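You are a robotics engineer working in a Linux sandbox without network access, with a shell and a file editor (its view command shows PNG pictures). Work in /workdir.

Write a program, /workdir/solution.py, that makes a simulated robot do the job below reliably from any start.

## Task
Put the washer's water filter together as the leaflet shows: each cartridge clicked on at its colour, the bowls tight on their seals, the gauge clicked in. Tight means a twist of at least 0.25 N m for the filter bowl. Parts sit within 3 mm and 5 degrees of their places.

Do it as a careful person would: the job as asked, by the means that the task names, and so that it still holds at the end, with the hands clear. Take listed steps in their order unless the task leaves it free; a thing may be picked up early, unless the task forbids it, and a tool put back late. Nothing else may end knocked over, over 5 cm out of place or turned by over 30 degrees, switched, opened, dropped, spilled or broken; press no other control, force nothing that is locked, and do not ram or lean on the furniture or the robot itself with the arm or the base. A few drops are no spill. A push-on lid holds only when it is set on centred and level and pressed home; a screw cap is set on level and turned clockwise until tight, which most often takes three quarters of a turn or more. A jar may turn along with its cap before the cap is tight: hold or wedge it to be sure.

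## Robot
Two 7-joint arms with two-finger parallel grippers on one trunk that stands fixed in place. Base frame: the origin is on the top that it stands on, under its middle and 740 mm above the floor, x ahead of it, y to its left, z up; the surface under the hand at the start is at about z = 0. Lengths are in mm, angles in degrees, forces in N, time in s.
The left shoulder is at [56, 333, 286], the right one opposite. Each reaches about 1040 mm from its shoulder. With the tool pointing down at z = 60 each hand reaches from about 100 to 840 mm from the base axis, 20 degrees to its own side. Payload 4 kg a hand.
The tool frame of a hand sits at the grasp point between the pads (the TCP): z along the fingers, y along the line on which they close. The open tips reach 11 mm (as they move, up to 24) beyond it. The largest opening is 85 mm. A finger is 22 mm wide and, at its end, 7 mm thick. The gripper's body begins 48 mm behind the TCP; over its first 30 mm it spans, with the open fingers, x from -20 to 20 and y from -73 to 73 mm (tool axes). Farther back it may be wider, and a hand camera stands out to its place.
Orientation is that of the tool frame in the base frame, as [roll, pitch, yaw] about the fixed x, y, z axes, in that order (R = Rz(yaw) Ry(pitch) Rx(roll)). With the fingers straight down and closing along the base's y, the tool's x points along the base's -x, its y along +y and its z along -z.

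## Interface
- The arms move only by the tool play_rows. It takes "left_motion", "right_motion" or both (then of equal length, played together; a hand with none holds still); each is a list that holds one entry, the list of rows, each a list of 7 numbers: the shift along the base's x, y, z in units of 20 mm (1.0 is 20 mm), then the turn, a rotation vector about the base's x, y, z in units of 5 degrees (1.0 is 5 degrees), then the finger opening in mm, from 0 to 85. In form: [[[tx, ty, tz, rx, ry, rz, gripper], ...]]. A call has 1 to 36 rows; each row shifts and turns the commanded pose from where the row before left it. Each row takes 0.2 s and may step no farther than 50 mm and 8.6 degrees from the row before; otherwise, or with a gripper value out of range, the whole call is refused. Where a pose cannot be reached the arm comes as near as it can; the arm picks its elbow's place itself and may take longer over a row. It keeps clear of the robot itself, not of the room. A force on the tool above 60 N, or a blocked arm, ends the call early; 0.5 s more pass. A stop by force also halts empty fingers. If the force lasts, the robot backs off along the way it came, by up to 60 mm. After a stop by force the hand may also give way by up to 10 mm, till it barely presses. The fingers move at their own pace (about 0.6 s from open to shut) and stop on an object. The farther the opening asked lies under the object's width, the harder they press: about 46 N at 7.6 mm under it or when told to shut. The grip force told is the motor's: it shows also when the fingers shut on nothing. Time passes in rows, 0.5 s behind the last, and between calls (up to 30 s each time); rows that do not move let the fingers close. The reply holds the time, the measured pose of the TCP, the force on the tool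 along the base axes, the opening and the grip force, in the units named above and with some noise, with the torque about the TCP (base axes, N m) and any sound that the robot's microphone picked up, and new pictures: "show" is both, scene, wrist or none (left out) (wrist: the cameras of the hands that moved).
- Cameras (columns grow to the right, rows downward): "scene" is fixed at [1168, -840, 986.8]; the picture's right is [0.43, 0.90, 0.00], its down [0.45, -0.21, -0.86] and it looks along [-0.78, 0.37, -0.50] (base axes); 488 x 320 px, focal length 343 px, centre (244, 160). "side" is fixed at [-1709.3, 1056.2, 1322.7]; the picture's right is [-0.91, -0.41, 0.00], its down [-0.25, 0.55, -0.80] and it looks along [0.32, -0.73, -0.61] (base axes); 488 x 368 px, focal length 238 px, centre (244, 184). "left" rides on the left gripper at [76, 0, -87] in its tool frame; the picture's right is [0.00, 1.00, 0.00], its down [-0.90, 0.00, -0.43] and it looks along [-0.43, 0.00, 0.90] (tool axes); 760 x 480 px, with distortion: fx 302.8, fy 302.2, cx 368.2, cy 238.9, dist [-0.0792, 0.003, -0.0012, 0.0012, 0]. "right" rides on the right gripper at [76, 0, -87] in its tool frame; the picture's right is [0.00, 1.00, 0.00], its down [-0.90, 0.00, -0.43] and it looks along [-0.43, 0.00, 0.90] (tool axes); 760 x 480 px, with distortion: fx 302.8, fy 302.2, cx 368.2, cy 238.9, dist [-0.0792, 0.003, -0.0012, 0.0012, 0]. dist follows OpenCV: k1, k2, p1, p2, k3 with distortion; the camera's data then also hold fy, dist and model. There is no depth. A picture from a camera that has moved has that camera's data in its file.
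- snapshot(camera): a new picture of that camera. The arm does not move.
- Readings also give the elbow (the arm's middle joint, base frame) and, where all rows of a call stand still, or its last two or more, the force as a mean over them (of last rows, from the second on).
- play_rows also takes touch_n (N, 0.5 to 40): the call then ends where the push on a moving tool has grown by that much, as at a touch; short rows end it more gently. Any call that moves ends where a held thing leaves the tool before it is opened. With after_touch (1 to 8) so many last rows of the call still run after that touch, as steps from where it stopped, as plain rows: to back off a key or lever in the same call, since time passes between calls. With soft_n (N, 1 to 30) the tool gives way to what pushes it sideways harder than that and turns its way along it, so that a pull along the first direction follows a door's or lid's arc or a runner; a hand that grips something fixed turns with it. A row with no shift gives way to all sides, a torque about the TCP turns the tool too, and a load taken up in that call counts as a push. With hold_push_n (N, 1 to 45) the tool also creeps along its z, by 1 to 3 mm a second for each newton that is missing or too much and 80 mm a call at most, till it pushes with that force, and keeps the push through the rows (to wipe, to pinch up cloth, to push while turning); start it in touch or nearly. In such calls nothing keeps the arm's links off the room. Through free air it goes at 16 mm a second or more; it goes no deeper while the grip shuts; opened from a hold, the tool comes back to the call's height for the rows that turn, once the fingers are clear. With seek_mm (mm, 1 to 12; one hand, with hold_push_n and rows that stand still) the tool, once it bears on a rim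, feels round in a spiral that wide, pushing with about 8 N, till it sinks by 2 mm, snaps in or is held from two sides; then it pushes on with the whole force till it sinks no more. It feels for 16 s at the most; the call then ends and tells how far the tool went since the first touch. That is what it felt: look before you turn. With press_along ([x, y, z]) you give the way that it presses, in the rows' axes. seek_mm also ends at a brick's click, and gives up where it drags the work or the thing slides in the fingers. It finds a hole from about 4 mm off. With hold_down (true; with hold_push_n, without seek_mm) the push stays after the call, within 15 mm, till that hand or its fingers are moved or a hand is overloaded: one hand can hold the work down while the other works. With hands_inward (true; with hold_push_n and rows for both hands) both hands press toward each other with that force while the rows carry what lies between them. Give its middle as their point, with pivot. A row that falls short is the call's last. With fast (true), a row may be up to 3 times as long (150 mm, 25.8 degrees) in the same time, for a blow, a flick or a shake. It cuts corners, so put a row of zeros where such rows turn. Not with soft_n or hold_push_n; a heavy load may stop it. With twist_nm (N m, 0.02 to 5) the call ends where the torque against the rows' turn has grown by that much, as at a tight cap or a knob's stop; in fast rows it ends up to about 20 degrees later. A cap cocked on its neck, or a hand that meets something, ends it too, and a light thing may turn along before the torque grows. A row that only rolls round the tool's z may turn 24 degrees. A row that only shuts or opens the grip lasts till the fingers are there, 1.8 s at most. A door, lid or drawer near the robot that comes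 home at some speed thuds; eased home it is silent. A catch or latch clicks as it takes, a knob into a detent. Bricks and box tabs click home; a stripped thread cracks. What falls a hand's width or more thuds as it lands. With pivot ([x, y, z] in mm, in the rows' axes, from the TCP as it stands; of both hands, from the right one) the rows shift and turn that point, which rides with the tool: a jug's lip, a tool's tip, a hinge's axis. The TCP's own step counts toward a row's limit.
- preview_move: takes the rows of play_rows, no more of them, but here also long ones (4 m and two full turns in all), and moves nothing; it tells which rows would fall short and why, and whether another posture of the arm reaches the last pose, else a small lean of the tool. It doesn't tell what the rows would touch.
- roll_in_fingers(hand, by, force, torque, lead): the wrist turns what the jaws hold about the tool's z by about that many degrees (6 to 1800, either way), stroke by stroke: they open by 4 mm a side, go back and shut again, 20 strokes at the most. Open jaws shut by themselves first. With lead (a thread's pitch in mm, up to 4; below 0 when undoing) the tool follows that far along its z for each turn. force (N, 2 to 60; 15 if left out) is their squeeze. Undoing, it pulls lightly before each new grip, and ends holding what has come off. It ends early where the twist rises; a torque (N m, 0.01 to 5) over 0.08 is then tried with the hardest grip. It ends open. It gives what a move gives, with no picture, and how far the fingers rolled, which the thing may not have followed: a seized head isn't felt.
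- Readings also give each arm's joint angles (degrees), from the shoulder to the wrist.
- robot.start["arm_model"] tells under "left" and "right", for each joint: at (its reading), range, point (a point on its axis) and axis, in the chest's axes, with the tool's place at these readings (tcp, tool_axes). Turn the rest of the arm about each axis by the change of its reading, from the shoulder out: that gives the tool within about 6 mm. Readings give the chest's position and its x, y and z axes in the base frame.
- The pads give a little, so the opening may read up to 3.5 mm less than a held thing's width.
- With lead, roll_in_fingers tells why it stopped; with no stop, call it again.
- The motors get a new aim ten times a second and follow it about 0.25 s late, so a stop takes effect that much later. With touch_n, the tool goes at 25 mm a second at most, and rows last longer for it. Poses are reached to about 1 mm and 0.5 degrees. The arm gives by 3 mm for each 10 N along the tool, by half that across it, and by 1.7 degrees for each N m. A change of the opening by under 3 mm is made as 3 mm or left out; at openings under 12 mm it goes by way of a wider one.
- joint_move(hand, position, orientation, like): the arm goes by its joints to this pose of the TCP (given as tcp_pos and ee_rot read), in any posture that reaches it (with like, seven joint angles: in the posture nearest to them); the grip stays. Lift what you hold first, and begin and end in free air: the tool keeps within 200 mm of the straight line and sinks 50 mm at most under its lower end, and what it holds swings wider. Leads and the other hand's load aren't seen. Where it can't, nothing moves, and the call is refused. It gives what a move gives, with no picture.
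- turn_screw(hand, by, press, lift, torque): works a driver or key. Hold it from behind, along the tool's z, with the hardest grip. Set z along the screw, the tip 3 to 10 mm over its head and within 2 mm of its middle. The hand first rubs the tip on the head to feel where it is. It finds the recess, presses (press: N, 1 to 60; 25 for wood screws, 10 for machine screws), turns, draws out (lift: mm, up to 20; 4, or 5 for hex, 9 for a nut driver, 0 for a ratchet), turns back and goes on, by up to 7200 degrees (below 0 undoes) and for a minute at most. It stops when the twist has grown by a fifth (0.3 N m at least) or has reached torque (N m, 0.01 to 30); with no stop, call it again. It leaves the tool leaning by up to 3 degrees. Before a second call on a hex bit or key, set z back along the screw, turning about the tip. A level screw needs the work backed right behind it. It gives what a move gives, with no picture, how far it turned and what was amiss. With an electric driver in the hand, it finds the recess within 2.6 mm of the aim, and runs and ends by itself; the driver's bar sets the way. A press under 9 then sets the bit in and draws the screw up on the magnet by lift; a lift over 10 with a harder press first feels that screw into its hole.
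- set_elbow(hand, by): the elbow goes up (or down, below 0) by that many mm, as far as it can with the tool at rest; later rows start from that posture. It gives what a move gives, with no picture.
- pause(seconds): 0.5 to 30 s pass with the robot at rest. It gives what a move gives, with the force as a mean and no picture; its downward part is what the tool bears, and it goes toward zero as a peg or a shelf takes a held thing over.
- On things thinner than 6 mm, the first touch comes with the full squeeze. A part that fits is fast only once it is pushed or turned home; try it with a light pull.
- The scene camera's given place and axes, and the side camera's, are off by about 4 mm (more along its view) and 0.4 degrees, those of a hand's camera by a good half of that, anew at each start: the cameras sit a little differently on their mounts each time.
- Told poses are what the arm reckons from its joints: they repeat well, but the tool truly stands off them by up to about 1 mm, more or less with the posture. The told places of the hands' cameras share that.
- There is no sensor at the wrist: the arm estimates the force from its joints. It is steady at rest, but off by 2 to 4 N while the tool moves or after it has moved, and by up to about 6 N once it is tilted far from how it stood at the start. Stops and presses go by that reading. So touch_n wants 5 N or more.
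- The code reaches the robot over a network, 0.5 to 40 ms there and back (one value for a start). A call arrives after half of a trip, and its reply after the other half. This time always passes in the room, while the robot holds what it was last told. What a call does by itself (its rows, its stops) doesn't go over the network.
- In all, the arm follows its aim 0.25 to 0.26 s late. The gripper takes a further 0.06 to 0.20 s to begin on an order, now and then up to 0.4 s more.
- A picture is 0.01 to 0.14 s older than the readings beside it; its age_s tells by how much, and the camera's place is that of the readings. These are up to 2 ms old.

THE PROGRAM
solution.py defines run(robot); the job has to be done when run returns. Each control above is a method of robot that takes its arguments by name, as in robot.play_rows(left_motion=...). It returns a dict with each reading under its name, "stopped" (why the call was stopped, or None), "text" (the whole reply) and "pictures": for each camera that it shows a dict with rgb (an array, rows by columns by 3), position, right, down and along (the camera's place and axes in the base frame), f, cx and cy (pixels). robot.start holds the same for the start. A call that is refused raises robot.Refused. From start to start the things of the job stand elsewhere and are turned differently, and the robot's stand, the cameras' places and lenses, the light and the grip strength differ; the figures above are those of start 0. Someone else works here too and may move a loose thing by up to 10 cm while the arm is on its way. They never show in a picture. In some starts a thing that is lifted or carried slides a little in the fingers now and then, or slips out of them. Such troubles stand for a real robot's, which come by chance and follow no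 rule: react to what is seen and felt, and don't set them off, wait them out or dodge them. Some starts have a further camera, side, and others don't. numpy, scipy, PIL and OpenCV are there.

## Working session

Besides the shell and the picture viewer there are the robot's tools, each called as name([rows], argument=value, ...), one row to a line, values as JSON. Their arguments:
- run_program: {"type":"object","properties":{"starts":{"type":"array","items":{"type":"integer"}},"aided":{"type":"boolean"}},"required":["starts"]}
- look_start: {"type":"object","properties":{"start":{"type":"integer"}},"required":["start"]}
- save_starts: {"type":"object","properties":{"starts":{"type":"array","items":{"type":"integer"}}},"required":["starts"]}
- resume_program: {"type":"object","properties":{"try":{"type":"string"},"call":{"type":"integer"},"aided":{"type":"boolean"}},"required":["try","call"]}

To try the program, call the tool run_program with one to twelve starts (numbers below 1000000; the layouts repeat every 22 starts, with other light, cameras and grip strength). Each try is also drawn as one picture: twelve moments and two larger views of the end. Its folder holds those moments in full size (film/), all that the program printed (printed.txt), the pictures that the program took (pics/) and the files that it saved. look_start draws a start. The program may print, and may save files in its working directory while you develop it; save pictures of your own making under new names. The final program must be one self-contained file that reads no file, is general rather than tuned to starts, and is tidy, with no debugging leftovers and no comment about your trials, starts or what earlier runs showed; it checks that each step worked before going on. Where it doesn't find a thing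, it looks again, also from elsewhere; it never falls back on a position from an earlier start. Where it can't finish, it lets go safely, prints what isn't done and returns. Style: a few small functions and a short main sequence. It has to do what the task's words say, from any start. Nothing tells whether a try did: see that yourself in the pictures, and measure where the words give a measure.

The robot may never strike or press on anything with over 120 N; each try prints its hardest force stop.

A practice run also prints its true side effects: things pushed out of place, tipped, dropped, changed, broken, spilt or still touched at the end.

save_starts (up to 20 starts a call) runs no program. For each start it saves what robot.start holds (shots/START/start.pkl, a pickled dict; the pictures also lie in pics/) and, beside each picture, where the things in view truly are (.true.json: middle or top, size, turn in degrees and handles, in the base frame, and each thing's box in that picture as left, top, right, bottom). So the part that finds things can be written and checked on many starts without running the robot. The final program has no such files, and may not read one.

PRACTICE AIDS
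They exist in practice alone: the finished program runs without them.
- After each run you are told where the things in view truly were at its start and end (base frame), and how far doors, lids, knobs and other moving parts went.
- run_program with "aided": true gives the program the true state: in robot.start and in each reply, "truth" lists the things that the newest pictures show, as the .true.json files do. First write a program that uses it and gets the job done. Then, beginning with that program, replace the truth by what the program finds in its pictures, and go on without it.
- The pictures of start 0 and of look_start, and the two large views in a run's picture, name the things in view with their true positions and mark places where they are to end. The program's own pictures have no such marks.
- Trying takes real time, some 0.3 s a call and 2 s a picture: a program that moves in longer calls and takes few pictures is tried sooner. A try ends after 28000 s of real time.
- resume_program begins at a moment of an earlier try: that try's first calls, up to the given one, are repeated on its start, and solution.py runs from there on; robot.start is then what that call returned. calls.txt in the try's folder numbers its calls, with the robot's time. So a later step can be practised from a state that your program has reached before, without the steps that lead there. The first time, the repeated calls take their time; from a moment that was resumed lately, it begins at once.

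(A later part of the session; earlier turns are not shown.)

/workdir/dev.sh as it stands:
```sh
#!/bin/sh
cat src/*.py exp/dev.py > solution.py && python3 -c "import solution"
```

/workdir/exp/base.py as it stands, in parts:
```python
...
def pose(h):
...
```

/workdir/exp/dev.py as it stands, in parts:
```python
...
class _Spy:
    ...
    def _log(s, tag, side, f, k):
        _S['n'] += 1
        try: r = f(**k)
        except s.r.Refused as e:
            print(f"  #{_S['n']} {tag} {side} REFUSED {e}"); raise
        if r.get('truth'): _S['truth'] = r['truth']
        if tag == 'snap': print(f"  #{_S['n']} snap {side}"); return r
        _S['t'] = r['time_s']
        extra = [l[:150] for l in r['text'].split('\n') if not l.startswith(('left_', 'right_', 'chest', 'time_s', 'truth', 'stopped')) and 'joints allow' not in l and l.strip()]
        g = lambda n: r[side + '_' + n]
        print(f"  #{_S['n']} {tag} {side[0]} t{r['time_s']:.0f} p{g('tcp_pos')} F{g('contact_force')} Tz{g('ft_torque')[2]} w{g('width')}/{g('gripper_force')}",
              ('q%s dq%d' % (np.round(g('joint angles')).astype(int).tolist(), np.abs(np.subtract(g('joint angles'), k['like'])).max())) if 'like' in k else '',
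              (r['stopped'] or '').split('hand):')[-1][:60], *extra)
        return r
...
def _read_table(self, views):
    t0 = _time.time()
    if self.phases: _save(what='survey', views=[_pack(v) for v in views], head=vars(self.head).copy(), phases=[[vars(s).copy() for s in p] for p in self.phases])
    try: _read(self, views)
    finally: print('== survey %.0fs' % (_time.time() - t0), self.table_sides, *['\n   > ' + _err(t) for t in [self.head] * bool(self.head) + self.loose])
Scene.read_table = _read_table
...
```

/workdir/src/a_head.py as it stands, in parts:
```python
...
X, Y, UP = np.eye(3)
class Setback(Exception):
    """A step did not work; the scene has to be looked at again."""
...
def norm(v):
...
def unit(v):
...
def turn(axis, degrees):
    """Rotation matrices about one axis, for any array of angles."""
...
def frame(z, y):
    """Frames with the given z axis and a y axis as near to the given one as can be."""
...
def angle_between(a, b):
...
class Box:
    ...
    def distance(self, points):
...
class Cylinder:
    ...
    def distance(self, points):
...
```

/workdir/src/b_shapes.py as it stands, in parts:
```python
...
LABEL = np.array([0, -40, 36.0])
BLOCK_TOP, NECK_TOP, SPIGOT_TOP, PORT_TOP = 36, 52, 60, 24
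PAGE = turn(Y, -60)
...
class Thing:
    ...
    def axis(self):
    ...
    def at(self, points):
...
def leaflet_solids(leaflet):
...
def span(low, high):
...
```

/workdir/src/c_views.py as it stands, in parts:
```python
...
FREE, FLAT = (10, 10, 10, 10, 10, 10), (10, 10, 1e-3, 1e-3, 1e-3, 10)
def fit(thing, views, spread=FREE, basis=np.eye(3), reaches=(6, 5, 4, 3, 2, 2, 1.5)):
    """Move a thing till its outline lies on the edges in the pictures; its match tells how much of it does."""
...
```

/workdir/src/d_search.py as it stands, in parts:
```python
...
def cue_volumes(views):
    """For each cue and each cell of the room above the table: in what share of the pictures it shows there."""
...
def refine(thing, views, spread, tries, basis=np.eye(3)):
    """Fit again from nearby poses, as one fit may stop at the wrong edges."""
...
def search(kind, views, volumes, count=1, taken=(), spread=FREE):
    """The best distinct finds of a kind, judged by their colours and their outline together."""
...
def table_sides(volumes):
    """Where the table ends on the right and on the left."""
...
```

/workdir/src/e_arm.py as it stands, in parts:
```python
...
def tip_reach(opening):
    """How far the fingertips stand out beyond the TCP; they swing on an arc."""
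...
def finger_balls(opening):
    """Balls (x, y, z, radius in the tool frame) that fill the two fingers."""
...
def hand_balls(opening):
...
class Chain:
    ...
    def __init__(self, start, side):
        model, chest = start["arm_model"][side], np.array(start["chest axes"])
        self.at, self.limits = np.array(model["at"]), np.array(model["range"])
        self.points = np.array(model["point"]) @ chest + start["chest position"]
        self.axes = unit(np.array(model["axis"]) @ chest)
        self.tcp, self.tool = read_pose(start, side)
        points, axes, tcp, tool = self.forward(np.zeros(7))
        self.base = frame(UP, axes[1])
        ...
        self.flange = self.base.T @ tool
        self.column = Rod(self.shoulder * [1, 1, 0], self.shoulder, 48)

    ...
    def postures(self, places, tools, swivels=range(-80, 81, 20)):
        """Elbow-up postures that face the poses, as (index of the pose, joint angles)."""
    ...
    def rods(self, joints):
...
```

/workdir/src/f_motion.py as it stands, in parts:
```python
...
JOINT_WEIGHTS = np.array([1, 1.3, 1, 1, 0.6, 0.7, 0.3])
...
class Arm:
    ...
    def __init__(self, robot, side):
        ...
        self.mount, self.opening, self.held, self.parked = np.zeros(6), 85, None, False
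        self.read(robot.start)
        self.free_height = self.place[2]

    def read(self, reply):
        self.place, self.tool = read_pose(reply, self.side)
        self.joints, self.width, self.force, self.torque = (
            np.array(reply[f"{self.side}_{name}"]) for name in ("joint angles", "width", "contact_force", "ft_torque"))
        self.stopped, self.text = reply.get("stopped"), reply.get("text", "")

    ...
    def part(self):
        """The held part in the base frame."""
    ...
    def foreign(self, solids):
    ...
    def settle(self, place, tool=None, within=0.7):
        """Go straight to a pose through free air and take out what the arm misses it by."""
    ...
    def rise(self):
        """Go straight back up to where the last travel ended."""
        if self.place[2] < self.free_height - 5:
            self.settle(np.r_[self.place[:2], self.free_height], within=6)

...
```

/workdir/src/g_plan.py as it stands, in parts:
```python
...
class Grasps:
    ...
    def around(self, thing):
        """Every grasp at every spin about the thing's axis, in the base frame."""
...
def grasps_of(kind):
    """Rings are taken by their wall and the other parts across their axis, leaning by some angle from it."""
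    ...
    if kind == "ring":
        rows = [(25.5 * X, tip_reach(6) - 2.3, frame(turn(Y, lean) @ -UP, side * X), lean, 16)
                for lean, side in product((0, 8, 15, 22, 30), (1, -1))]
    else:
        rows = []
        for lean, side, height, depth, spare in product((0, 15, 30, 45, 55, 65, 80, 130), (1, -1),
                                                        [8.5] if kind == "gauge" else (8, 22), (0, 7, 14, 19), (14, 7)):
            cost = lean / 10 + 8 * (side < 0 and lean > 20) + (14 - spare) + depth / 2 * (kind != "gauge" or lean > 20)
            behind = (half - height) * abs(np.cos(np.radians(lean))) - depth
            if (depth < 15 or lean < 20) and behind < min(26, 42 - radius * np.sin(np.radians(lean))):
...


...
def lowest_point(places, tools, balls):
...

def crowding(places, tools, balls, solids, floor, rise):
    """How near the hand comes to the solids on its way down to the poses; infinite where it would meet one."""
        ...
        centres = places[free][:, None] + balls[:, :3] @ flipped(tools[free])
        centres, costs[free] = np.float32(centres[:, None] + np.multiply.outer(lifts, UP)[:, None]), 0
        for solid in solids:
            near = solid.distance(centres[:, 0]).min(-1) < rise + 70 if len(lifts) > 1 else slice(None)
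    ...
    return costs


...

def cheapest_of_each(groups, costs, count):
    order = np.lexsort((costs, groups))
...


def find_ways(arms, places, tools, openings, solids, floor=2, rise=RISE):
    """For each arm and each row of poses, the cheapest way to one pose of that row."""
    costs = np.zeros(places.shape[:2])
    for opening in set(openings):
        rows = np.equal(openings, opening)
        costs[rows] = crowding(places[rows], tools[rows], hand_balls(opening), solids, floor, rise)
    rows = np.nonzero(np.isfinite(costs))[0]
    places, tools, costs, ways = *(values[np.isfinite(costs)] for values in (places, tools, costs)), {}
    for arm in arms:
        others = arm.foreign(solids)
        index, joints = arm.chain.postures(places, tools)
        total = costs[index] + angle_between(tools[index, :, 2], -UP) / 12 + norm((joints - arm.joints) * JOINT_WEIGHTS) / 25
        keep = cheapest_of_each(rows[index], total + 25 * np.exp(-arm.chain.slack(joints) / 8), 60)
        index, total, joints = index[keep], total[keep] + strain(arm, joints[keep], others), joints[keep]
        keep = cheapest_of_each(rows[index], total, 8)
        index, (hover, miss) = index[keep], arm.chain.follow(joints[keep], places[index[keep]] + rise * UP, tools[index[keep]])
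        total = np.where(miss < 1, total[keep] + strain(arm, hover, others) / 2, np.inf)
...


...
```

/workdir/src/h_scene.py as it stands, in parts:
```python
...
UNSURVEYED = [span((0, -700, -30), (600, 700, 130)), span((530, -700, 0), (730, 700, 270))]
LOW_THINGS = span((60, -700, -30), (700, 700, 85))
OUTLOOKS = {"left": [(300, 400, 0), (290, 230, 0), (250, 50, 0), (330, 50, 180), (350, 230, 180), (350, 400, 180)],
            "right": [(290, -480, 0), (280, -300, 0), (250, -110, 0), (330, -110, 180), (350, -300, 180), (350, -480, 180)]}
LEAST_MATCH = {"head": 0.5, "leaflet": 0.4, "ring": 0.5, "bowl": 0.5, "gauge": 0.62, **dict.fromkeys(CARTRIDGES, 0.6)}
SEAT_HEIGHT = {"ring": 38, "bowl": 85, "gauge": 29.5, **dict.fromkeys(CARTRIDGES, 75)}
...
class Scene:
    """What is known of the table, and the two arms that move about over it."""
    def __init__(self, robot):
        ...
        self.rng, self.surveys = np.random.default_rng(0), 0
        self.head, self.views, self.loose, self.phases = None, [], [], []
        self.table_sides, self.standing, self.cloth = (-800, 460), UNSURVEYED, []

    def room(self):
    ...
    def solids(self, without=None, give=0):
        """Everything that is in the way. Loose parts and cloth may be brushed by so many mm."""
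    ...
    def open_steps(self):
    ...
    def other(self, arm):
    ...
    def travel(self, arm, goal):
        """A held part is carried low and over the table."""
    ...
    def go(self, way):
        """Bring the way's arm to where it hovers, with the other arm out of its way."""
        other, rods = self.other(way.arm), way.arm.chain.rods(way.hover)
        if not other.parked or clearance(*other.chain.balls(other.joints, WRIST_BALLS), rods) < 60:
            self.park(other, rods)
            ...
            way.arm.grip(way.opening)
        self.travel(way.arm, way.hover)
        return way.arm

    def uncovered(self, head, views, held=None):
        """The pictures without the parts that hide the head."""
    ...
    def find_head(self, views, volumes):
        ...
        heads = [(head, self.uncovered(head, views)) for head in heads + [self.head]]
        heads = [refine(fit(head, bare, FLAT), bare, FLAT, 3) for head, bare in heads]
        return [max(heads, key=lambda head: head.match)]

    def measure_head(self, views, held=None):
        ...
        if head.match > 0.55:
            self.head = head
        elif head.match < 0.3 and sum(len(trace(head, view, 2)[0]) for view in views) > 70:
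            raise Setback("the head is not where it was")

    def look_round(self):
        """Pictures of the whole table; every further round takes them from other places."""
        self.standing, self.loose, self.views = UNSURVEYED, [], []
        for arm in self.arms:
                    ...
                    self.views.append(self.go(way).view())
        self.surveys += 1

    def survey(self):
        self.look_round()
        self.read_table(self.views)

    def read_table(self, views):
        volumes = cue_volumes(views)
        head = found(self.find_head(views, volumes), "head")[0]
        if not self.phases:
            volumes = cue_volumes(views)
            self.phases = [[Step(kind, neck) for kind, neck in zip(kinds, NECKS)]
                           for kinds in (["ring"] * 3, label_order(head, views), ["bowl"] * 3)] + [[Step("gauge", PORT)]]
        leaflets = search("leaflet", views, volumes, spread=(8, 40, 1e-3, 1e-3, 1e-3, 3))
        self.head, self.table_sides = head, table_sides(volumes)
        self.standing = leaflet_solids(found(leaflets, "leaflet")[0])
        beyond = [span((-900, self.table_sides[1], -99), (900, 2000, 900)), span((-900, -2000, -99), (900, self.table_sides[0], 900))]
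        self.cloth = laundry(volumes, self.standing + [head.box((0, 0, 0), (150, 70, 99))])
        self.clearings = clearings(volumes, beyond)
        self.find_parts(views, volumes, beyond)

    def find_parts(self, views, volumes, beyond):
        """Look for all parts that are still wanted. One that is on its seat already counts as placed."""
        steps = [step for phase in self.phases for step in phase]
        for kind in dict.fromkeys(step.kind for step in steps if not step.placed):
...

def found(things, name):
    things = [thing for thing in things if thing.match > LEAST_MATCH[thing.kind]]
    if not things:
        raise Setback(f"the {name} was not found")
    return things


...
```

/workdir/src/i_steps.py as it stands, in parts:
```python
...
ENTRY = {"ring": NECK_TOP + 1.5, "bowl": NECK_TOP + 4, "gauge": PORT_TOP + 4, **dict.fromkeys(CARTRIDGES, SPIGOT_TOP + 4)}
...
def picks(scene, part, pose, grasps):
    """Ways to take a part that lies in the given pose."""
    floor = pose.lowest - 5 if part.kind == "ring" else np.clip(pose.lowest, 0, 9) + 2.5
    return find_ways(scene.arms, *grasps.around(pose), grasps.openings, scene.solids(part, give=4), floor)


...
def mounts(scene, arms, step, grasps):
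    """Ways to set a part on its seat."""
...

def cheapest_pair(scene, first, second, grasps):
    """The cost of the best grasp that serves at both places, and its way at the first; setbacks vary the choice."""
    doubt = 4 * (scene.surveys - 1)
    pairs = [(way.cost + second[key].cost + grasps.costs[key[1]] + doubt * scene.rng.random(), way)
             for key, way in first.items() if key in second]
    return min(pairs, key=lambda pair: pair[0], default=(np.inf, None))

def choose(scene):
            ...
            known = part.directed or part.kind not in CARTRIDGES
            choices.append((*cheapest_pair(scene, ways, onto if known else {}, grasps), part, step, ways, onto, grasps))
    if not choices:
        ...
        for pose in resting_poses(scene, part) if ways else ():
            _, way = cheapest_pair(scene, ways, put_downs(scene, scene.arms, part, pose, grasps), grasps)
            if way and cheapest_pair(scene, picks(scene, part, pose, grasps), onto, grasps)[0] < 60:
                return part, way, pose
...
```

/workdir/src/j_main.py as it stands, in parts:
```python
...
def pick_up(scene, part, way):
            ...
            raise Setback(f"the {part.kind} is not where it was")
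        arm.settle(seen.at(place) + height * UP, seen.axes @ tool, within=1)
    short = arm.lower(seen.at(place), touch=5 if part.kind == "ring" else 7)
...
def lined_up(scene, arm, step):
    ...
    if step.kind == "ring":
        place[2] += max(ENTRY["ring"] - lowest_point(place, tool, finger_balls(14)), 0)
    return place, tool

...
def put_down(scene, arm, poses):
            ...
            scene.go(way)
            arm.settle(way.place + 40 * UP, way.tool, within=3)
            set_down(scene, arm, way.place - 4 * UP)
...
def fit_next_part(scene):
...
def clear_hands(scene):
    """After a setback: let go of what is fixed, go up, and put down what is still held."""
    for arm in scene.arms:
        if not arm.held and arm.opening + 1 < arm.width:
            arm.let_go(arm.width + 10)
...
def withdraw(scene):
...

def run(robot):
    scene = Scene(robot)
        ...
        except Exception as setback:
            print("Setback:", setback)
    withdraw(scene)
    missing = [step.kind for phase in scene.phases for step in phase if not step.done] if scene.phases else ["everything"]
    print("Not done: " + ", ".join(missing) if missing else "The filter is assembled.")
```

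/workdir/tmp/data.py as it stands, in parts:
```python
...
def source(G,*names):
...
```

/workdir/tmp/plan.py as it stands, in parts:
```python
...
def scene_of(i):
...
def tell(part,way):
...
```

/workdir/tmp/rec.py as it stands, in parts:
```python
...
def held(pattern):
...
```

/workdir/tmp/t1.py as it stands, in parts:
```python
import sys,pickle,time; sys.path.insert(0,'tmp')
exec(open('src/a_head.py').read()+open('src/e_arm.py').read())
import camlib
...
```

```bash
cd /workdir && cp -r src tmp/src_ctx5a && python3 - <<'EOF'
def sub(p,*pairs):
    s=open(p).read()
    for a,b in pairs:
        assert s.count(a)==1,(p,a,s.count(a))
        s=s.replace(a,b)
    open(p,'w').write(s)
sub('src/e_arm.py',("self.shoulder, 48)","self.shoulder, 55)"))
sub('src/f_motion.py',
("""        self.read(robot.start)
        self.free_height = self.place[2]
""","""        self.read(robot.start)
        self.free_height, self.up, self.misses = self.place[2], UP, []
"""),
("""        self.joints, self.width, self.force, self.torque = (
            np.array(reply[f"{self.side}_{name}"]) for name in ("joint angles", "width", "contact_force", "ft_torque"))""",
"""        self.joints, self.width, self.squeeze, self.torque = (
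            np.array(reply[f"{self.side}_{name}"]) for name in ("joint angles", "width", "gripper_force", "ft_torque"))"""),
('''        """Go straight back up to where the last travel ended."""
        if self.place[2] < self.free_height - 5:
            self.settle(np.r_[self.place[:2], self.free_height], within=6)''',
'''        """Go back up the way the tool came down, to the height where the last travel ended."""
        if self.place[2] < self.free_height - 5:
            self.settle(self.place + (self.free_height - self.place[2]) * self.up / self.up[2], within=6)'''),
("""        self.free_height = self.place[2]
        if self.stopped or""","""        self.free_height, self.up = self.place[2], UP
        if self.stopped or"""))
sub('src/g_plan.py',
("""tip_reach(6) - 2.3, frame(turn(Y, lean) @ -UP, side * X), lean, 16)
                for lean, side in product((0, 8, 15, 22, 30), (1, -1))]""",
"""tip_reach(6) - 2.3 - lean / 20, frame(turn(Y, lean) @ -UP, side * X), lean, 16)
                for lean, side in product((0, 8, 15, 22), (1, -1))]"""),
('''def crowding(places''','''def way_up(tools):
    """The steepest direction that is square to the closing line; along it the open fingers slip past a part."""
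    return unit(UP - tools[..., 2:, 1] * tools[..., 1])


def crowding(places'''),
("""        centres, costs[free] = np.float32(centres[:, None] + np.multiply.outer(lifts, UP)[:, None]), 0
""","""        path = np.array(lifts)[:, None] * way_up(tools[free])[:, None]
        centres, costs[free] = np.float32(centres[:, None] + path[:, :, None]), 0
"""),
('''def cheapest_of_each''','''def misgiving(arm, places, tools):
    """How much the poses resemble those with which this arm has had a setback."""
    return sum(15 * np.exp(10 * (np.abs(tools[..., 1] @ way.tool[:, 1]) + tools[..., 2] @ way.tool[:, 2] - 2)
                           - norm(places - way.place) / 40) for way in arm.misses)


def cheapest_of_each'''),
("""    costs = np.zeros(places.shape[:2])
""","""    costs, floor = np.zeros(places.shape[:2]), np.broadcast_to(floor, places.shape[:2])
"""),
("hand_balls(opening), solids, floor, rise)","hand_balls(opening), solids, floor[rows], rise)"),
("""    for arm in arms:
        others = arm.foreign(solids)
        index, joints = arm.chain.postures(places, tools)
        total = costs[index] + angle_between(tools[index, :, 2], -UP) / 12 + norm((joints - arm.joints) * JOINT_WEIGHTS) / 25
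""","""    costs, hovers = costs + angle_between(tools[..., 2], -UP) / 12, places + rise * way_up(tools)
    for arm in arms:
        others = arm.foreign(solids)
        index, joints = arm.chain.postures(places, tools)
        total = (costs + misgiving(arm, places, tools))[index] + norm((joints - arm.joints) * JOINT_WEIGHTS) / 25
"""),
("places[index[keep]] + rise * UP,","hovers[index[keep]],"))
sub('src/h_scene.py',
("""        self.head, self.views, self.loose, self.phases = None, [], [], []
        self.table_sides, self.standing, self.cloth = (-800, 460), UNSURVEYED, []
""","""        self.head, self.views, self.loose, self.phases, self.last_way = None, [], [], [], None
        self.table_sides, self.leaflets, self.standing, self.cloth = (-800, 460), [], UNSURVEYED, []
        self.rails = np.zeros(3)
"""),
("""        other, rods = self.other(way.arm), way.arm.chain.rods(way.hover)
""","""        self.last_way, other, rods = way, self.other(way.arm), way.arm.chain.rods(way.hover)
"""),
("""        self.travel(way.arm, way.hover)
        return way.arm
""","""        self.travel(way.arm, way.hover)
        way.arm.up = way_up(way.tool)
        return way.arm
"""),
("self.standing, self.loose, self.views = UNSURVEYED, [], []","self.standing, self.loose, self.views = UNSURVEYED + self.around_leaflet(), [], []"),
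("""        self.surveys += 1

    def survey""","""        self.surveys += 1

    def around_leaflet(self):
        return [solid for leaflet in self.leaflets for solid in leaflet_solids(leaflet)]

    def find_leaflet(self, views, volumes):
        \"\"\"The arms keep away from every place where the leaflet has been seen.\"\"\"
        for leaflet in search("leaflet", views, volumes, taken=[TABLE_END], spread=(8, 40, 1e-3, 1e-3, 1e-3, 3)):
            if leaflet.match > LEAST_MATCH["leaflet"] and all(norm(leaflet.centre - old.centre) > 25 for old in self.leaflets):
                self.leaflets.append(leaflet)
        if self.leaflets:
            self.standing = self.around_leaflet()
        elif self.surveys < 3:
            raise Setback("the leaflet was not found")

    def survey"""),
("""        head = found(self.find_head(views, volumes), "head")[0]
        if not self.phases:
            volumes = cue_volumes(views)
""","""        head = max(self.find_head(views, volumes), key=lambda head: head.match, default=None)
        if not head or head.match < LEAST_MATCH["head"]:
            raise Setback("the head was not found")
        if not self.phases:
            volumes = cue_volumes(views)
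            self.table_sides = table_sides(volumes)
"""),
("""        leaflets = search("leaflet", views, volumes, spread=(8, 40, 1e-3, 1e-3, 1e-3, 3))
        self.head, self.table_sides = head, table_sides(volumes)
        self.standing = leaflet_solids(found(leaflets, "leaflet")[0])
""","""        self.head = head
        self.find_leaflet(views, volumes)
"""),
("""        heads = [refine(fit(head, bare, FLAT), bare, FLAT, 3) for head, bare in heads]
        return [max(heads, key=lambda head: head.match)]
""","""        return [refine(fit(head, bare, FLAT), bare, FLAT, 3) for head, bare in heads]
"""),
("(150, 70, 99))])","(150, 70, 99))]) or self.cloth"),
("""        self.find_parts(views, volumes, beyond)
""","""        self.find_parts(views, volumes, beyond)
        row = [part.centre for part in self.loose if on_rails(part)]
        if len(row) > 1 and not self.rails.any():
            self.rails = unit(row[1] - row[0])
"""),
('''def found(things, name):
    things = [thing for thing in things if thing.match > LEAST_MATCH[thing.kind]]
    if not things:
        raise Setback(f"the {name} was not found")
    return things
''','''def on_rails(part):
    return part.kind == "ring" and part.axis[2] > 0.99 and abs(part.lowest - RAIL_TOP) < 3
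'''),
('LOW_THINGS =','TABLE_END = span((590, -900, -99), (900, 900, 99))\nLOW_THINGS ='),
('"leaflet": 0.4,','"leaflet": 0.55,'))
sub('src/b_shapes.py',("BLOCK_TOP, NECK_TOP, SPIGOT_TOP, PORT_TOP = 36, 52, 60, 24","BLOCK_TOP, NECK_TOP, SPIGOT_TOP, PORT_TOP, RAIL_TOP = 36, 52, 60, 24, 17"))
sub('src/i_steps.py',
('''    """Ways to take a part that lies in the given pose."""
    floor = pose.lowest - 5 if part.kind == "ring" else np.clip(pose.lowest, 0, 9) + 2.5
    return find_ways(scene.arms, *grasps.around(pose), grasps.openings, scene.solids(part, give=4), floor)
''','''    """Ways to take a part that lies in the given pose. Only beside the rails may a finger go lower than a ring."""
    places, tools = grasps.around(pose)
    floor = np.clip(pose.lowest, 0, 9) + 2.5
    if part.kind == "ring":
        floor = pose.lowest - 1 - 6 * on_rails(pose) * (np.abs(tools[..., 1] @ scene.rails) < 0.45)
    return find_ways(scene.arms, places, tools, grasps.openings, scene.solids(part, give=4), floor)
'''),
('''def cheapest_pair(scene, first, second, grasps):
    """The cost of the best grasp that serves at both places, and its way at the first; setbacks vary the choice."""
    doubt = 4 * (scene.surveys - 1)
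    pairs = [(way.cost + second[key].cost + grasps.costs[key[1]] + doubt * scene.rng.random(), way)
             for key, way in first.items() if key in second]
''','''def cheapest_pair(first, second, grasps):
    """The cost of the best grasp that serves at both places, and its way at the first."""
    pairs = [(way.cost + second[key].cost + grasps.costs[key[1]], way) for key, way in first.items() if key in second]
'''),
("cheapest_pair(scene, ways, onto if","cheapest_pair(ways, onto if"),
("cheapest_pair(scene, ways, put_downs","cheapest_pair(ways, put_downs"),
("cheapest_pair(scene, picks","cheapest_pair(picks"))
sub('src/j_main.py',
("seen.at(place) + height * UP","seen.at(place) + height * arm.up"),
("way.place + 40 * UP, way.tool, within=3","way.place + 40 * arm.up, way.tool, within=3"),
("""        place[2] += max(ENTRY["ring"] - lowest_point(place, tool, finger_balls(14)), 0)
""","""        inner_finger = finger_balls(14)[finger_balls(14)[:, 1] * arm.held.centre[1] > 0]
        place[2] += max(ENTRY["ring"] - lowest_point(place, tool, inner_finger), 0)
"""),
("if not arm.held and arm.opening + 1 < arm.width:","if not arm.held and arm.squeeze > 5 and arm.width > 2:"),
("""            print("Setback:", setback)
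""","""            print("Setback:", setback)
            if scene.last_way:
                scene.last_way.arm.misses.append(scene.last_way)
"""))
EOF
cat tmp/route.py; ls tmp/scene*.pkl; grep -n "\.force" src/*.py exp/dev.py
```

```text
import sys; sys.path.insert(0,'tmp')
from data import *; from mock import Mock
G=globals(); source(G)
exec(open('tmp/plan.py').read().split("F=pickle")[1].split('\n',1)[1].split("if __name__")[0])
class M2(Mock):
    def play_rows(s,**k): 
        h='left' if 'left_motion' in k else 'right'; s.r[h+'_width']=k[h+'_motion'][0][0][6]; return dict(s.r)
    def joint_move(s,hand,position,orientation,like):
        s.log.append((hand,np.array(position),np.array(like))); return Mock.joint_move(s,hand,position,orientation,like)
_route=Router.route
def route(s):
    t=time.time()
    try: return _route(s)
    except Setback:
        P=s.limb.forward(s.ends); print('FAIL',s.limb.shoulder[1],s.ends.round().astype(int).tolist(),'tcp',P[2].round().tolist(),'elbow',P[0][:,3].round().tolist(),s.gaps,s.slack,len(s.balls),round(time.time()-t,1),flush=True)
        pickle.dump((s.ends,s.solids,s.balls,s.bounds,s.limb),open(f'tmp/fail{i}.pkl','wb')); raise
Router.route=route
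for i in map(int,sys.argv[1]):
    sc=scene_of(i); n=int(FS[i].split('start')[1].split('/')[0])%22; r=M2(n,G); r.log=[]
    for a in sc.arms: a.robot=r
    T0=time.time(); out=[]; carry=[]
    try:
        keep=sc.standing,sc.loose; View0=Arm.view; Arm.view=lambda s:None; sc.surveys=0; sc.look_round(); sc.standing,sc.loose=keep; out.append(f'survey{len(sc.views)}/{len(r.log)}')
        while sc.open_steps():
            part,way,step=choose(sc); n0=len(r.log)
            a=sc.go(way); pl,tl=a.place,a.tool; a.place,a.tool=way.place,way.tool; a.hold(part); sc.loose.remove(part); r.r[a.side+'_width']=a.width=2*SIZES[part.kind][0] if part.kind!='ring' else 6
            a.place,a.tool=pl,tl; n1=len(r.log)
            if isinstance(step,Thing):
                w=cheapest(put_downs(sc,[a],part,step,held_grasp(a,way.opening)).values(),''); sc.go(w); a.place,a.tool=w.place,w.tool; q=a.part; q.directed=True; sc.loose.append(q); a.held=None
                out.append(f'{part.kind[:4]}{part.centre.round().astype(int).tolist()} {tell(part,way)} ASIDE'); continue
            w=cheapest(mounts(sc,[a],step,held_grasp(a,14 if part.kind=='ring' else a.width+10)).values(),'mount'); sc.go(w); carry+=r.log[n1:]; n2=len(r.log); a.held=None; step.placed=True
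            if part.kind!='ring':
                h=SEAT_HEIGHT[step.kind]+SIZES[step.kind][1]+(5 if part.kind=='bowl' else 24)
                sc.go(cheapest(ways_onto(sc,step,h,66 if part.kind=='bowl' else 0).values(),'top'))
            step.done=True
            if part.kind!='ring' or way.cost>15: out.append(f"{part.kind[:4]} {tell(part,way).rsplit(' ',1)[0]} m{w.cost:.0f} [{n1-n0},{n2-n1},{len(r.log)-n2}]")
        withdraw(sc) if 0 else [sc.park(a) for a in sc.arms]
    except Setback as e: out.append(f'SETBACK {e} {[p.centre.round().tolist() for p in sc.loose]}')
    P=np.array([l[1] for l in r.log]); C=np.array([l[1] for l in carry])
    print(FS[i][9:-11],f'{time.time()-T0:.0f}s hops',len(P),P.min(0).round(),P.max(0).round(),'carry',C.min(0).round(),C.max(0).round(),'\n    ',' | '.join(out),flush=True)
tmp/scene0.pkl
tmp/scene1.pkl
tmp/scene2.pkl
tmp/scene3.pkl
tmp/scene4.pkl
tmp/scene5.pkl
tmp/scene6.pkl
tmp/scene7.pkl
tmp/scene8.pkl
tmp/scene9.pkl
```

```bash
cd /workdir; sed -n 1,30p tmp/plan.py | cut -c1-220; rm tmp/scene?.pkl; export OMP_NUM_THREADS=1 OPENBLAS_NUM_THREADS=1; (timeout 1500 python3 tmp/route.py 38012 > tmp/ra.txt 2>&1 &) ; (timeout 1500 python3 tmp/route.py 74569 > tmp/rb.txt 2>&1 &); sleep 500; cat tmp/ra.txt tmp/rb.txt | cut -c1-900
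```

```text
import sys; sys.path.insert(0,'tmp')
from data import *; from mock import Mock
G=globals(); source(G)
F=pickle.load(open('tmp/found.pkl','rb')) if 0 else None
def scene_of(i):
    f=FS[i]; n=int(f.split('start')[1].split('/')[0])%22; r=Mock(n,G); r.play_rows=None; sc=Scene(r)
    try: d=pickle.load(open(f'tmp/scene{i}.pkl','rb')); sc.__dict__.update(d)
    except FileNotFoundError:
        V,M,T=survey(f,G)
        for a,m in zip(sc.arms,M): a.mount=m
        sc.views=V; sc.surveys=1; sc.read_table(V)
        for p in sc.loose:
            if p.kind in CARTRIDGES:
                v=hole_vote(sc,p,V); print('vote',p.kind,round(v,2)); p.directed=True
                if v<0: p.axes=p.reversed().axes
        pickle.dump({k:v for k,v in sc.__dict__.items() if k not in('arms','views')},open(f'tmp/scene{i}.pkl','wb'))
    return sc
def tell(part,way):
    m=-part.axis; return f"{way.arm.side[0]} th{angle_between(way.tool[:,2],m):.0f}{'+' if way.tool[:,0]@m>0 else '-'} d{(part.centre-way.place)@way.tool[:,2]:.0f} o{way.opening} c{way.cost:.0f} sl{way.arm.chain.slack(wa
if __name__=='__main__':
  for i in map(int,sys.argv[1]):
    sc=scene_of(i); print(FS[i],len(sc.loose),len(sc.clearings)); 
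    while sc.open_steps():
        t0=time.time()
        try: part,way,step=choose(sc)
        except Setback as e: print('   SETBACK',e); break
        a=way.arm; a.place,a.tool=way.place,way.tool; a.hold(part); a.robot.setq(a.side,way.hover); a.joints=way.hover
        if isinstance(step,Thing):
            w=cheapest(put_downs(sc,[a],part,step,held_grasp(a,way.opening)).values(),''); s='ASIDE'; print('  ',part.kind,part.centre,tell(part,way),'ASIDE',w.place,round(time.time()-t0,1))
            a.place,a.tool=w.place,w.tool; q=a.part; part.centre,part.axes=q.centre,q.axes; continue
vote sediment 0.15
vote carbon 0
vote resin -0.13
start5 20s hops 68 [ 195. -483.  135.] [490. 556. 382.] carry [ 195. -238.  162.] [394. 161. 294.] 
     survey12/21 | sedi r th0- d22 o46 c3 m7 [2,2,1] | resi r th45+ d30 o46 c9 m7 [2,2,1] | carb l th45+ d30 o46 c9 m10 [3,2,3] | bowl l th45+ d16 o68 c10 m9 [5,2,1] | bowl l th45+ d16 o68 c7 m9 [2,3,1] | SETBACK no arm can take the bowl [[144.0, -323.0, 26.0], [261.0, -257.0, 24.0]]
vote sediment 0.5
vote carbon 0
vote resin -1.04
start30 23s hops 121 [ 123. -626.  134.] [545. 639. 382.] carry [ 188. -179.  134.] [408. 243. 225.] 
     survey12/22 | carb l th65+ d23 o46 c5 m10 [1,2,4] | sedi l th45+ d30 o46 c13 m11 [4,3,4] | resi r th65+ d23 o46 c22 m10 [1,4,3] | bowl l th15+ d21 o68 c7 m10 [6,2,4] | bowl l th45+ d16 o68 c10 m10 [5,4,3] | bowl l th80+ d1 o68 c8 m19 [5,3,6] | gaug l th65- d11 o52 c32 m29 [7,4,6]
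vote sediment 0.15
vote carbon 0.11
vote resin 0.96
start3 25s hops 97 [ 193. -618.  140.] [556. 556. 340.] carry [ 193. -338.  165.] [397. 230. 231.] 
     survey12/25 | sedi r th0- d22 o46 c4 m5 [2,2,1] | resi r th55+ d20 o46 c9 m9 [2,1,1] | carb l th80+ d15 o46 c18 m15 [2,3,3] | bowl r th15+ d21 o68 c4 m5 [1,2,1] | bowl l th15- d21 o68 c6 m7 [8,2,1] | bowl l th80+ d11 o68 c7 m20 [2,4,6] | gaug l th15+ d27 o52 c7 m8 [7,1,1]
vote sediment 0.16
vote carbon -1.09
vote resin 0.15
start1 25s hops 114 [ 116. -613.  134.] [545. 622. 385.] carry [ 116. -354.  158.] [394.  88. 257.] 
     survey12/25 | resi r th0- d22 o46 c2 m4 [1,1,1] | carb r th45+ d30 o46 c7 m8 [2,3,5] | sedi r th55+ d27 o46 c14 m17 [7,2,5] | bowl r th45+ d16 o68 c10 m11 [5,3,6] | bowl l th65+ d23 o68 c8 m15 [2,5,1] | bowl r th80+ d15 o68 c10 m16 [4,2,2] | gaug l th15+ d27 o52 c8 m8 [7,2,1]
vote sediment 0.62
vote carbon -0.15
vote resin 0.68
start2 37s hops 120 [ 165. -618.  129.] [553. 622. 308.] carry [ 165. -226.  162.] [478. 234. 264.] 
     survey12/23 | resi r th65+ d23 o46 c8 m11 [2,3,1] | carb[442, 250, 16] l th90- d3 o85 c6 sl26 ASIDE | carb l th65+ d23 o46 c7 m9 [3,1,3] | sedi[454, 203, 17] r th90+ d3 o85 c7 sl35 ASIDE | sedi l th65+ d23 o46 c7 m10 [4,2,4] | bowl r th45+ d23 o68 c20 m11 [3,3,1] | bowl l th65+ d16 o68 c9 m17 [7,4,2] | bowl[208, -393, 35] r th130- d19 o68 c9 sl23 ASIDE | bowl r th65+ d3 o68 c7 m11 [3,2,2] | gaug l th15+ d27 o52 c7 m9 [7,2,1]
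vote sediment -0.87
vote carbon 0.15
vote resin 0
start26 25s hops 111 [ -34. -637.  129.] [551. 622. 390.] carry [ 174. -268.  158.] [404. 267. 244.] 
     survey12/23 | resi l th55+ d27 o46 c8 m8 [3,1,3] | carb r th55+ d19 o46 c13 m13 [3,3,2] | sedi[469, 193, 16] r th90- d3 o85 c5 sl41 ASIDE | sedi l th45+ d30 o46 c12 m9 [4,2,4] | bowl r th30+ d19 o68 c12 m8 [2,3,1] | bowl l th55+ d13 o68 c18 m15 [8,4,2] | bowl r th80+ d15 o68 c35 m16 [6,3,2] | gaug l th15+ d27 o52 c6 m8 [6,2,1]
vote sediment -0.53
vote carbon 0.57
vote resin 0
start9 21s hops 102 [  75. -617.  137.] [544. 552. 382.] carry [ 138. -317.  167.] [362.  70. 233.] 
     survey12/26 | resi r th55+ d27 o46 c9 m7 [3,1,1] | sedi l th80+ d8 o46 c6 m13 [4,2,2] | carb l th55+ d27 o46 c11 m15 [3,2,2] | bowl r th45+ d16 o68 c8 m10 [4,2,5] | bowl l th45+ d16 o68 c13 m10 [4,3,1] | bowl r th45+ d16 o68 c11 m9 [5,1,1] | gaug l th15+ d27 o52 c7 m17 [6,1,1]
vote sediment -0.01
vote carbon 0.15
vote resin 0.91
start10 26s hops 108 [ 122. -617.  128.] [523. 556. 303.] carry [ 140. -237.  167.] [356. 174. 275.] 
     survey12/22 | carb r th15- d21 o46 c4 m5 [2,2,1] | resi l th65+ d17 o46 c10 m11 [4,1,4] | sedi[435, 232, 16] r th90+ d3 o85 c19 sl38 ASIDE | sedi l th45+ d30 o46 c11 m11 [4,2,5] | bowl l th15- d21 o68 c7 m7 [8,2,1] | bowl r th30+ d19 o68 c13 m9 [5,2,1] | bowl r th80+ d1 o68 c8 m18 [2,3,2] | gaug l th15+ d27 o52 c6 m7 [6,2,1]
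vote sediment -1.0
vote carbon -0.1
vote resin 0.15
start22 25s hops 93 [  99. -617.  139.] [550. 639. 380.] carry [ 136. -312.  158.] [338. 126. 293.] 
     survey12/24 | resi r th15- d21 o46 c4 m5 [1,1,1] | sedi r th55+ d27 o46 c8 m7 [2,3,1] | carb l th65+ d23 o46 c7 m10 [4,2,2] | bowl l th55+ d20 o68 c8 m12 [1,3,1] | bowl r th55+ d20 o68 c8 m11 [4,2,1] | bowl r th30+ d19 o68 c17 m9 [4,2,6] | gaug l th0- d28 o52 c3 m13 [4,2,1]
vote sediment 0.39
vote carbon 0
vote resin 0.46
start6 24s hops 116 [ 108. -622.  139.] [551. 556. 303.] carry [ 133. -622.  142.] [427. 150. 242.] 
     survey12/24 | resi r th65+ d23 o46 c6 m9 [2,3,2] | carb l th65+ d23 o46 c5 m10 [3,2,2] | sedi r th80- d15 o46 c23 m14 [5,5,5] | bowl l th45+ d23 o68 c9 m9 [2,1,1] | bowl r th45+ d16 o68 c12 m14 [5,3,6] | bowl l th80+ d8 o68 c10 m16 [2,5,4] | gaug l th15+ d27 o52 c6 m7 [7,1,1]
```

```bash
cd /workdir && cat > tmp/b5.py <<'EOF'
import sys; sys.path.insert(0,'tmp')
from data import *; from mock import Mock
G=globals(); source(G)
exec(open('tmp/plan.py').read().split("F=pickle")[1].split('\n',1)[1].split("if __name__")[0])
sc=scene_of(3); b=min([p for p in sc.loose if p.kind=='bowl'],key=lambda p:p.centre[0]); print(b.centre,b.axis,b.lowest)
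sc.loose=[p for p in sc.loose if p is b or p.kind=='gauge']
for ph in sc.phases[:2]:
    for s in ph: s.placed=s.done=True
for s in sc.phases[2][:2]: s.placed=s.done=True
col=sc.arms[1].chain.column
res=[]
for lean,h,d,sp,spin in product((0,15,30,45,55,65,80,130),(8,22,30),(0,4,7,10,14),(14,7,4),range(-50,51,5)):
    tool=frame(turn(Y,-lean)@-UP,Y); pl=(h if lean<90 else -h)*UP-d*tool[:,2]
    ax=frame(b.axis,UP)@turn(UP,np.arange(0,360,90)+spin)
    for A in ax:
        T=A@tool; p=b.centre+A@pl; B=hand_balls(54+sp); c=p+B[:,:3]@T.T
        lo=(c[:,2]-B[:,3]).min(); g=(col.distance(c)-B[:,3]).min()
        if lo>-1 and g>-2: res.append((lean,h,d,sp,spin,round(lo,1),round(g,1)))
print(len(res))
for r in sorted(res,key=lambda r:-min(r[5]*2,r[6]))[:25]: print(*r,end=' | ')
g=grasps_of('bowl'); w=picks(sc,b,b,g); print(); print([(k,round(v.cost)) for k,v in w.items()])
EOF
timeout 300 python3 tmp/b5.py
```

```text
[ 143.8 -322.9   26.4] [-0.  1.  0.] -0.6225552901686555
251
30 30 14 4 25 2.4 5.3 | 45 30 14 4 25 3.2 4.6 | 65 30 14 4 30 2.4 4.6 | 30 30 14 4 20 4.8 4.4 | 30 30 14 7 25 2.1 4.7 | 55 30 14 4 25 3.9 3.9 | 45 30 14 7 25 3.0 3.8 | 65 30 14 7 30 2.2 3.8 | 30 30 14 7 20 4.7 3.6 | 80 30 14 4 30 3.8 3.6 | 45 30 14 4 20 5.7 3.3 | 65 30 14 4 25 4.8 3.3 | 30 30 14 4 15 7.4 3.2 | 55 30 14 4 30 1.6 5.3 | 55 30 14 7 25 3.8 3.1 | 30 30 14 14 25 1.5 3.4 | 80 30 14 4 35 1.5 5.0 | 80 30 14 7 30 3.7 2.9 | 55 30 14 4 20 6.4 2.7 | 55 30 14 7 30 1.3 4.6 | 45 30 14 7 20 5.6 2.5 | 65 30 14 7 25 4.8 2.5 | 30 30 14 7 15 7.4 2.4 | 80 30 14 7 35 1.2 4.3 | 30 30 14 4 10 10.1 2.3 | 
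[]
```

```bash
cd /workdir && python3 - <<'EOF'
def sub(p,*pairs):
    s=open(p).read()
    for a,b in pairs:
        assert s.count(a)==1,(p,a,s.count(a))
        s=s.replace(a,b)
    open(p,'w').write(s)
sub('src/g_plan.py',
("""        rows = []
        for lean, side, height, depth, spare in product((0, 15, 30, 45, 55, 65, 80, 130), (1, -1),
                                                        [8.5] if kind == "gauge" else (8, 22), (0, 7, 14, 19), (14, 7)):
            cost = lean / 10 + 8 * (side < 0 and lean > 20) + (14 - spare) + depth / 2 * (kind != "gauge" or lean > 20)
""","""        rows, heights = [], {"gauge": [8.5], "bowl": (8, 22, 33)}.get(kind, (8, 22))
        for lean, side, height, depth, spare in product((0, 15, 30, 45, 55, 65, 80, 130), (1, -1), heights, (0, 7, 14, 19), (14, 7)):
            cost = lean / 10 + 8 * (side < 0 and lean > 20) + (14 - spare) + 8 * (height > 22)
            cost += depth / 2 * (kind != "gauge" or lean > 20)
"""))
EOF
cat >> tmp/b5.py <<'EOF'
onto=mounts(sc,sc.arms,sc.phases[2][2],g)
for k,v in w.items(): print(k,tell(b,v),'h',round((v.place-b.centre)@b.axis),'y',round(v.tool[2,1],2),'mount',onto[k].cost if k in onto else None,g.costs[k[1]], 'gap',(col.distance(v.place+hand_balls(v.opening)[:,:3]@v.tool.T)-hand_balls(v.opening)[:,3]).min().round(1))
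EOF
sed -i 's/^res=\[\]/res=[]; product0=product; product=lambda *a:[]/; s/^g=grasps_of/product=product0; g=grasps_of/' tmp/b5.py; timeout 300 python3 tmp/b5.py
```

```text
[ 143.8 -322.9   26.4] [-0.  1.  0.] -0.6225552901686555
0

[(('left', np.int64(126)), 45), (('left', np.int64(127)), 35), (('left', np.int64(142)), 44), (('left', np.int64(143)), 35), (('left', np.int64(158)), 45), (('left', np.int64(159)), 34), (('left', np.int64(174)), 44), (('left', np.int64(175)), 33), (('left', np.int64(193)), 35), (('left', np.int64(211)), 34), (('left', np.int64(228)), 33), (('left', np.int64(229)), 26), (('left', np.int64(246)), 33), (('left', np.int64(247)), 25), (('right', np.int64(94)), 87), (('right', np.int64(95)), 75), (('right', np.int64(126)), 50), (('right', np.int64(127)), 41), (('right', np.int64(142)), 51), (('right', np.int64(143)), 41), (('right', np.int64(158)), 62), (('right', np.int64(159)), 51), (('right', np.int64(174)), 61), (('right', np.int64(175)), 49)]
('left', np.int64(126)) l th45+ d37 o68 c45 sl34 h 43 y 0.26 mount 10.153387540999837 19.5 gap 1.3
('left', np.int64(127)) l th45+ d37 o61 c35 sl34 h 43 y 0.26 mount 11.039668208733172 26.5 gap 3.0
('left', np.int64(142)) l th45- d37 o68 c44 sl34 h 43 y -0.26 mount 10.001720655254898 27.5 gap 1.3
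('left', np.int64(143)) l th45- d37 o61 c35 sl34 h 43 y -0.26 mount 11.014218235870192 34.5 gap 3.0
('left', np.int64(158)) l th55+ d33 o68 c45 sl45 h 41 y 0.26 mount 12.384937897979317 20.5 gap 0.5
('left', np.int64(159)) l th55+ d33 o61 c34 sl45 h 41 y 0.26 mount 12.924167859841749 27.5 gap 2.4
('left', np.int64(174)) l th55- d33 o68 c44 sl45 h 41 y -0.26 mount 13.016118750412003 28.5 gap 0.5
('left', np.int64(175)) l th55- d33 o61 c33 sl45 h 41 y -0.26 mount 13.555348712274437 35.5 gap 2.4
('left', np.int64(193)) l th65+ d28 o61 c35 sl57 h 39 y 0.26 mount 15.698993476870367 28.5 gap 1.9
('left', np.int64(211)) l th65- d28 o61 c34 sl45 h 39 y -0.26 mount 16.4021703980169 36.5 gap 1.9
('left', np.int64(228)) l th80+ d20 o68 c33 sl42 h 35 y 0.5 mount 16.78795722561402 23.0 gap 2.7
('left', np.int64(229)) l th80+ d20 o61 c26 sl42 h 35 y 0.5 mount 16.549880599627063 30.0 gap 4.3
('left', np.int64(246)) l th80- d20 o68 c33 sl35 h 35 y -0.5 mount 18.633870924063455 31.0 gap 2.7
('left', np.int64(247)) l th80- d20 o61 c25 sl35 h 35 y -0.5 mount 18.395796177727238 38.0 gap 4.3
('right', np.int64(94)) r th30+ d43 o68 c87 sl17 h 45 y -0.0 mount 5.757245807136524 18.0 gap 0.0
('right', np.int64(95)) r th30+ d43 o61 c75 sl17 h 45 y -0.0 mount 6.543368226006045 25.0 gap 1.8
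('right', np.int64(126)) r th45+ d37 o68 c50 sl15 h 43 y 0.26 mount 7.840625845579162 19.5 gap 1.3
('right', np.int64(127)) r th45+ d37 o61 c41 sl15 h 43 y 0.26 mount 8.713026748486138 26.5 gap 3.0
('right', np.int64(142)) r th45- d37 o68 c51 sl16 h 43 y -0.26 mount 10.115872997474268 27.5 gap 1.3
('right', np.int64(143)) r th45- d37 o61 c41 sl16 h 43 y -0.26 mount 11.143005525105918 34.5 gap 3.0
('right', np.int64(158)) r th55+ d33 o68 c62 sl10 h 41 y 0.26 mount 9.489111692297117 20.5 gap 0.5
('right', np.int64(159)) r th55+ d33 o61 c51 sl10 h 41 y 0.26 mount 10.420908662705934 27.5 gap 2.4
('right', np.int64(174)) r th55- d33 o68 c61 sl10 h 41 y -0.26 mount 11.789538531889326 28.5 gap 0.5
('right', np.int64(175)) r th55- d33 o61 c49 sl10 h 41 y -0.26 mount 12.721335436514364 35.5 gap 2.4
```

```bash
cd /workdir && python3 - <<'EOF'
p='src/j_main.py'; s=open(p).read()
a=s.index("def run(robot):")
s=s[:a]+'''def assemble(scene):
    clear_hands(scene)
    scene.survey()
    for _ in range(20):
        if not scene.open_steps():
            return
        fit_next_part(scene)
    raise Setback("the parts have only been moved about")


def run(robot):
    scene = Scene(robot)
    for _ in range(12):
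        try:
            assemble(scene)
            break
        except Exception as setback:
            print("Setback:", setback)
            if scene.last_way:
                scene.last_way.arm.misses.append(scene.last_way)
    withdraw(scene)
    missing = [step.kind for phase in scene.phases for step in phase if not step.done] if scene.phases else ["everything"]
    print("Not done: " + ", ".join(missing) if missing else "The filter is assembled.")
'''
open(p,'w').write(s)
p='exp/dev.py'; s=open(p).read()
s=s.replace("if not l.startswith(('left_',","if not l.startswith(('head pan', 'left_',")
s=s.replace("self.table_sides, *[","np.array(self.table_sides), self.rails, *[").replace("+ self.loose])","+ self.leaflets + self.loose])")
open(p,'w').write(s)
EOF
./dev.sh
```

```text
(no output)
```

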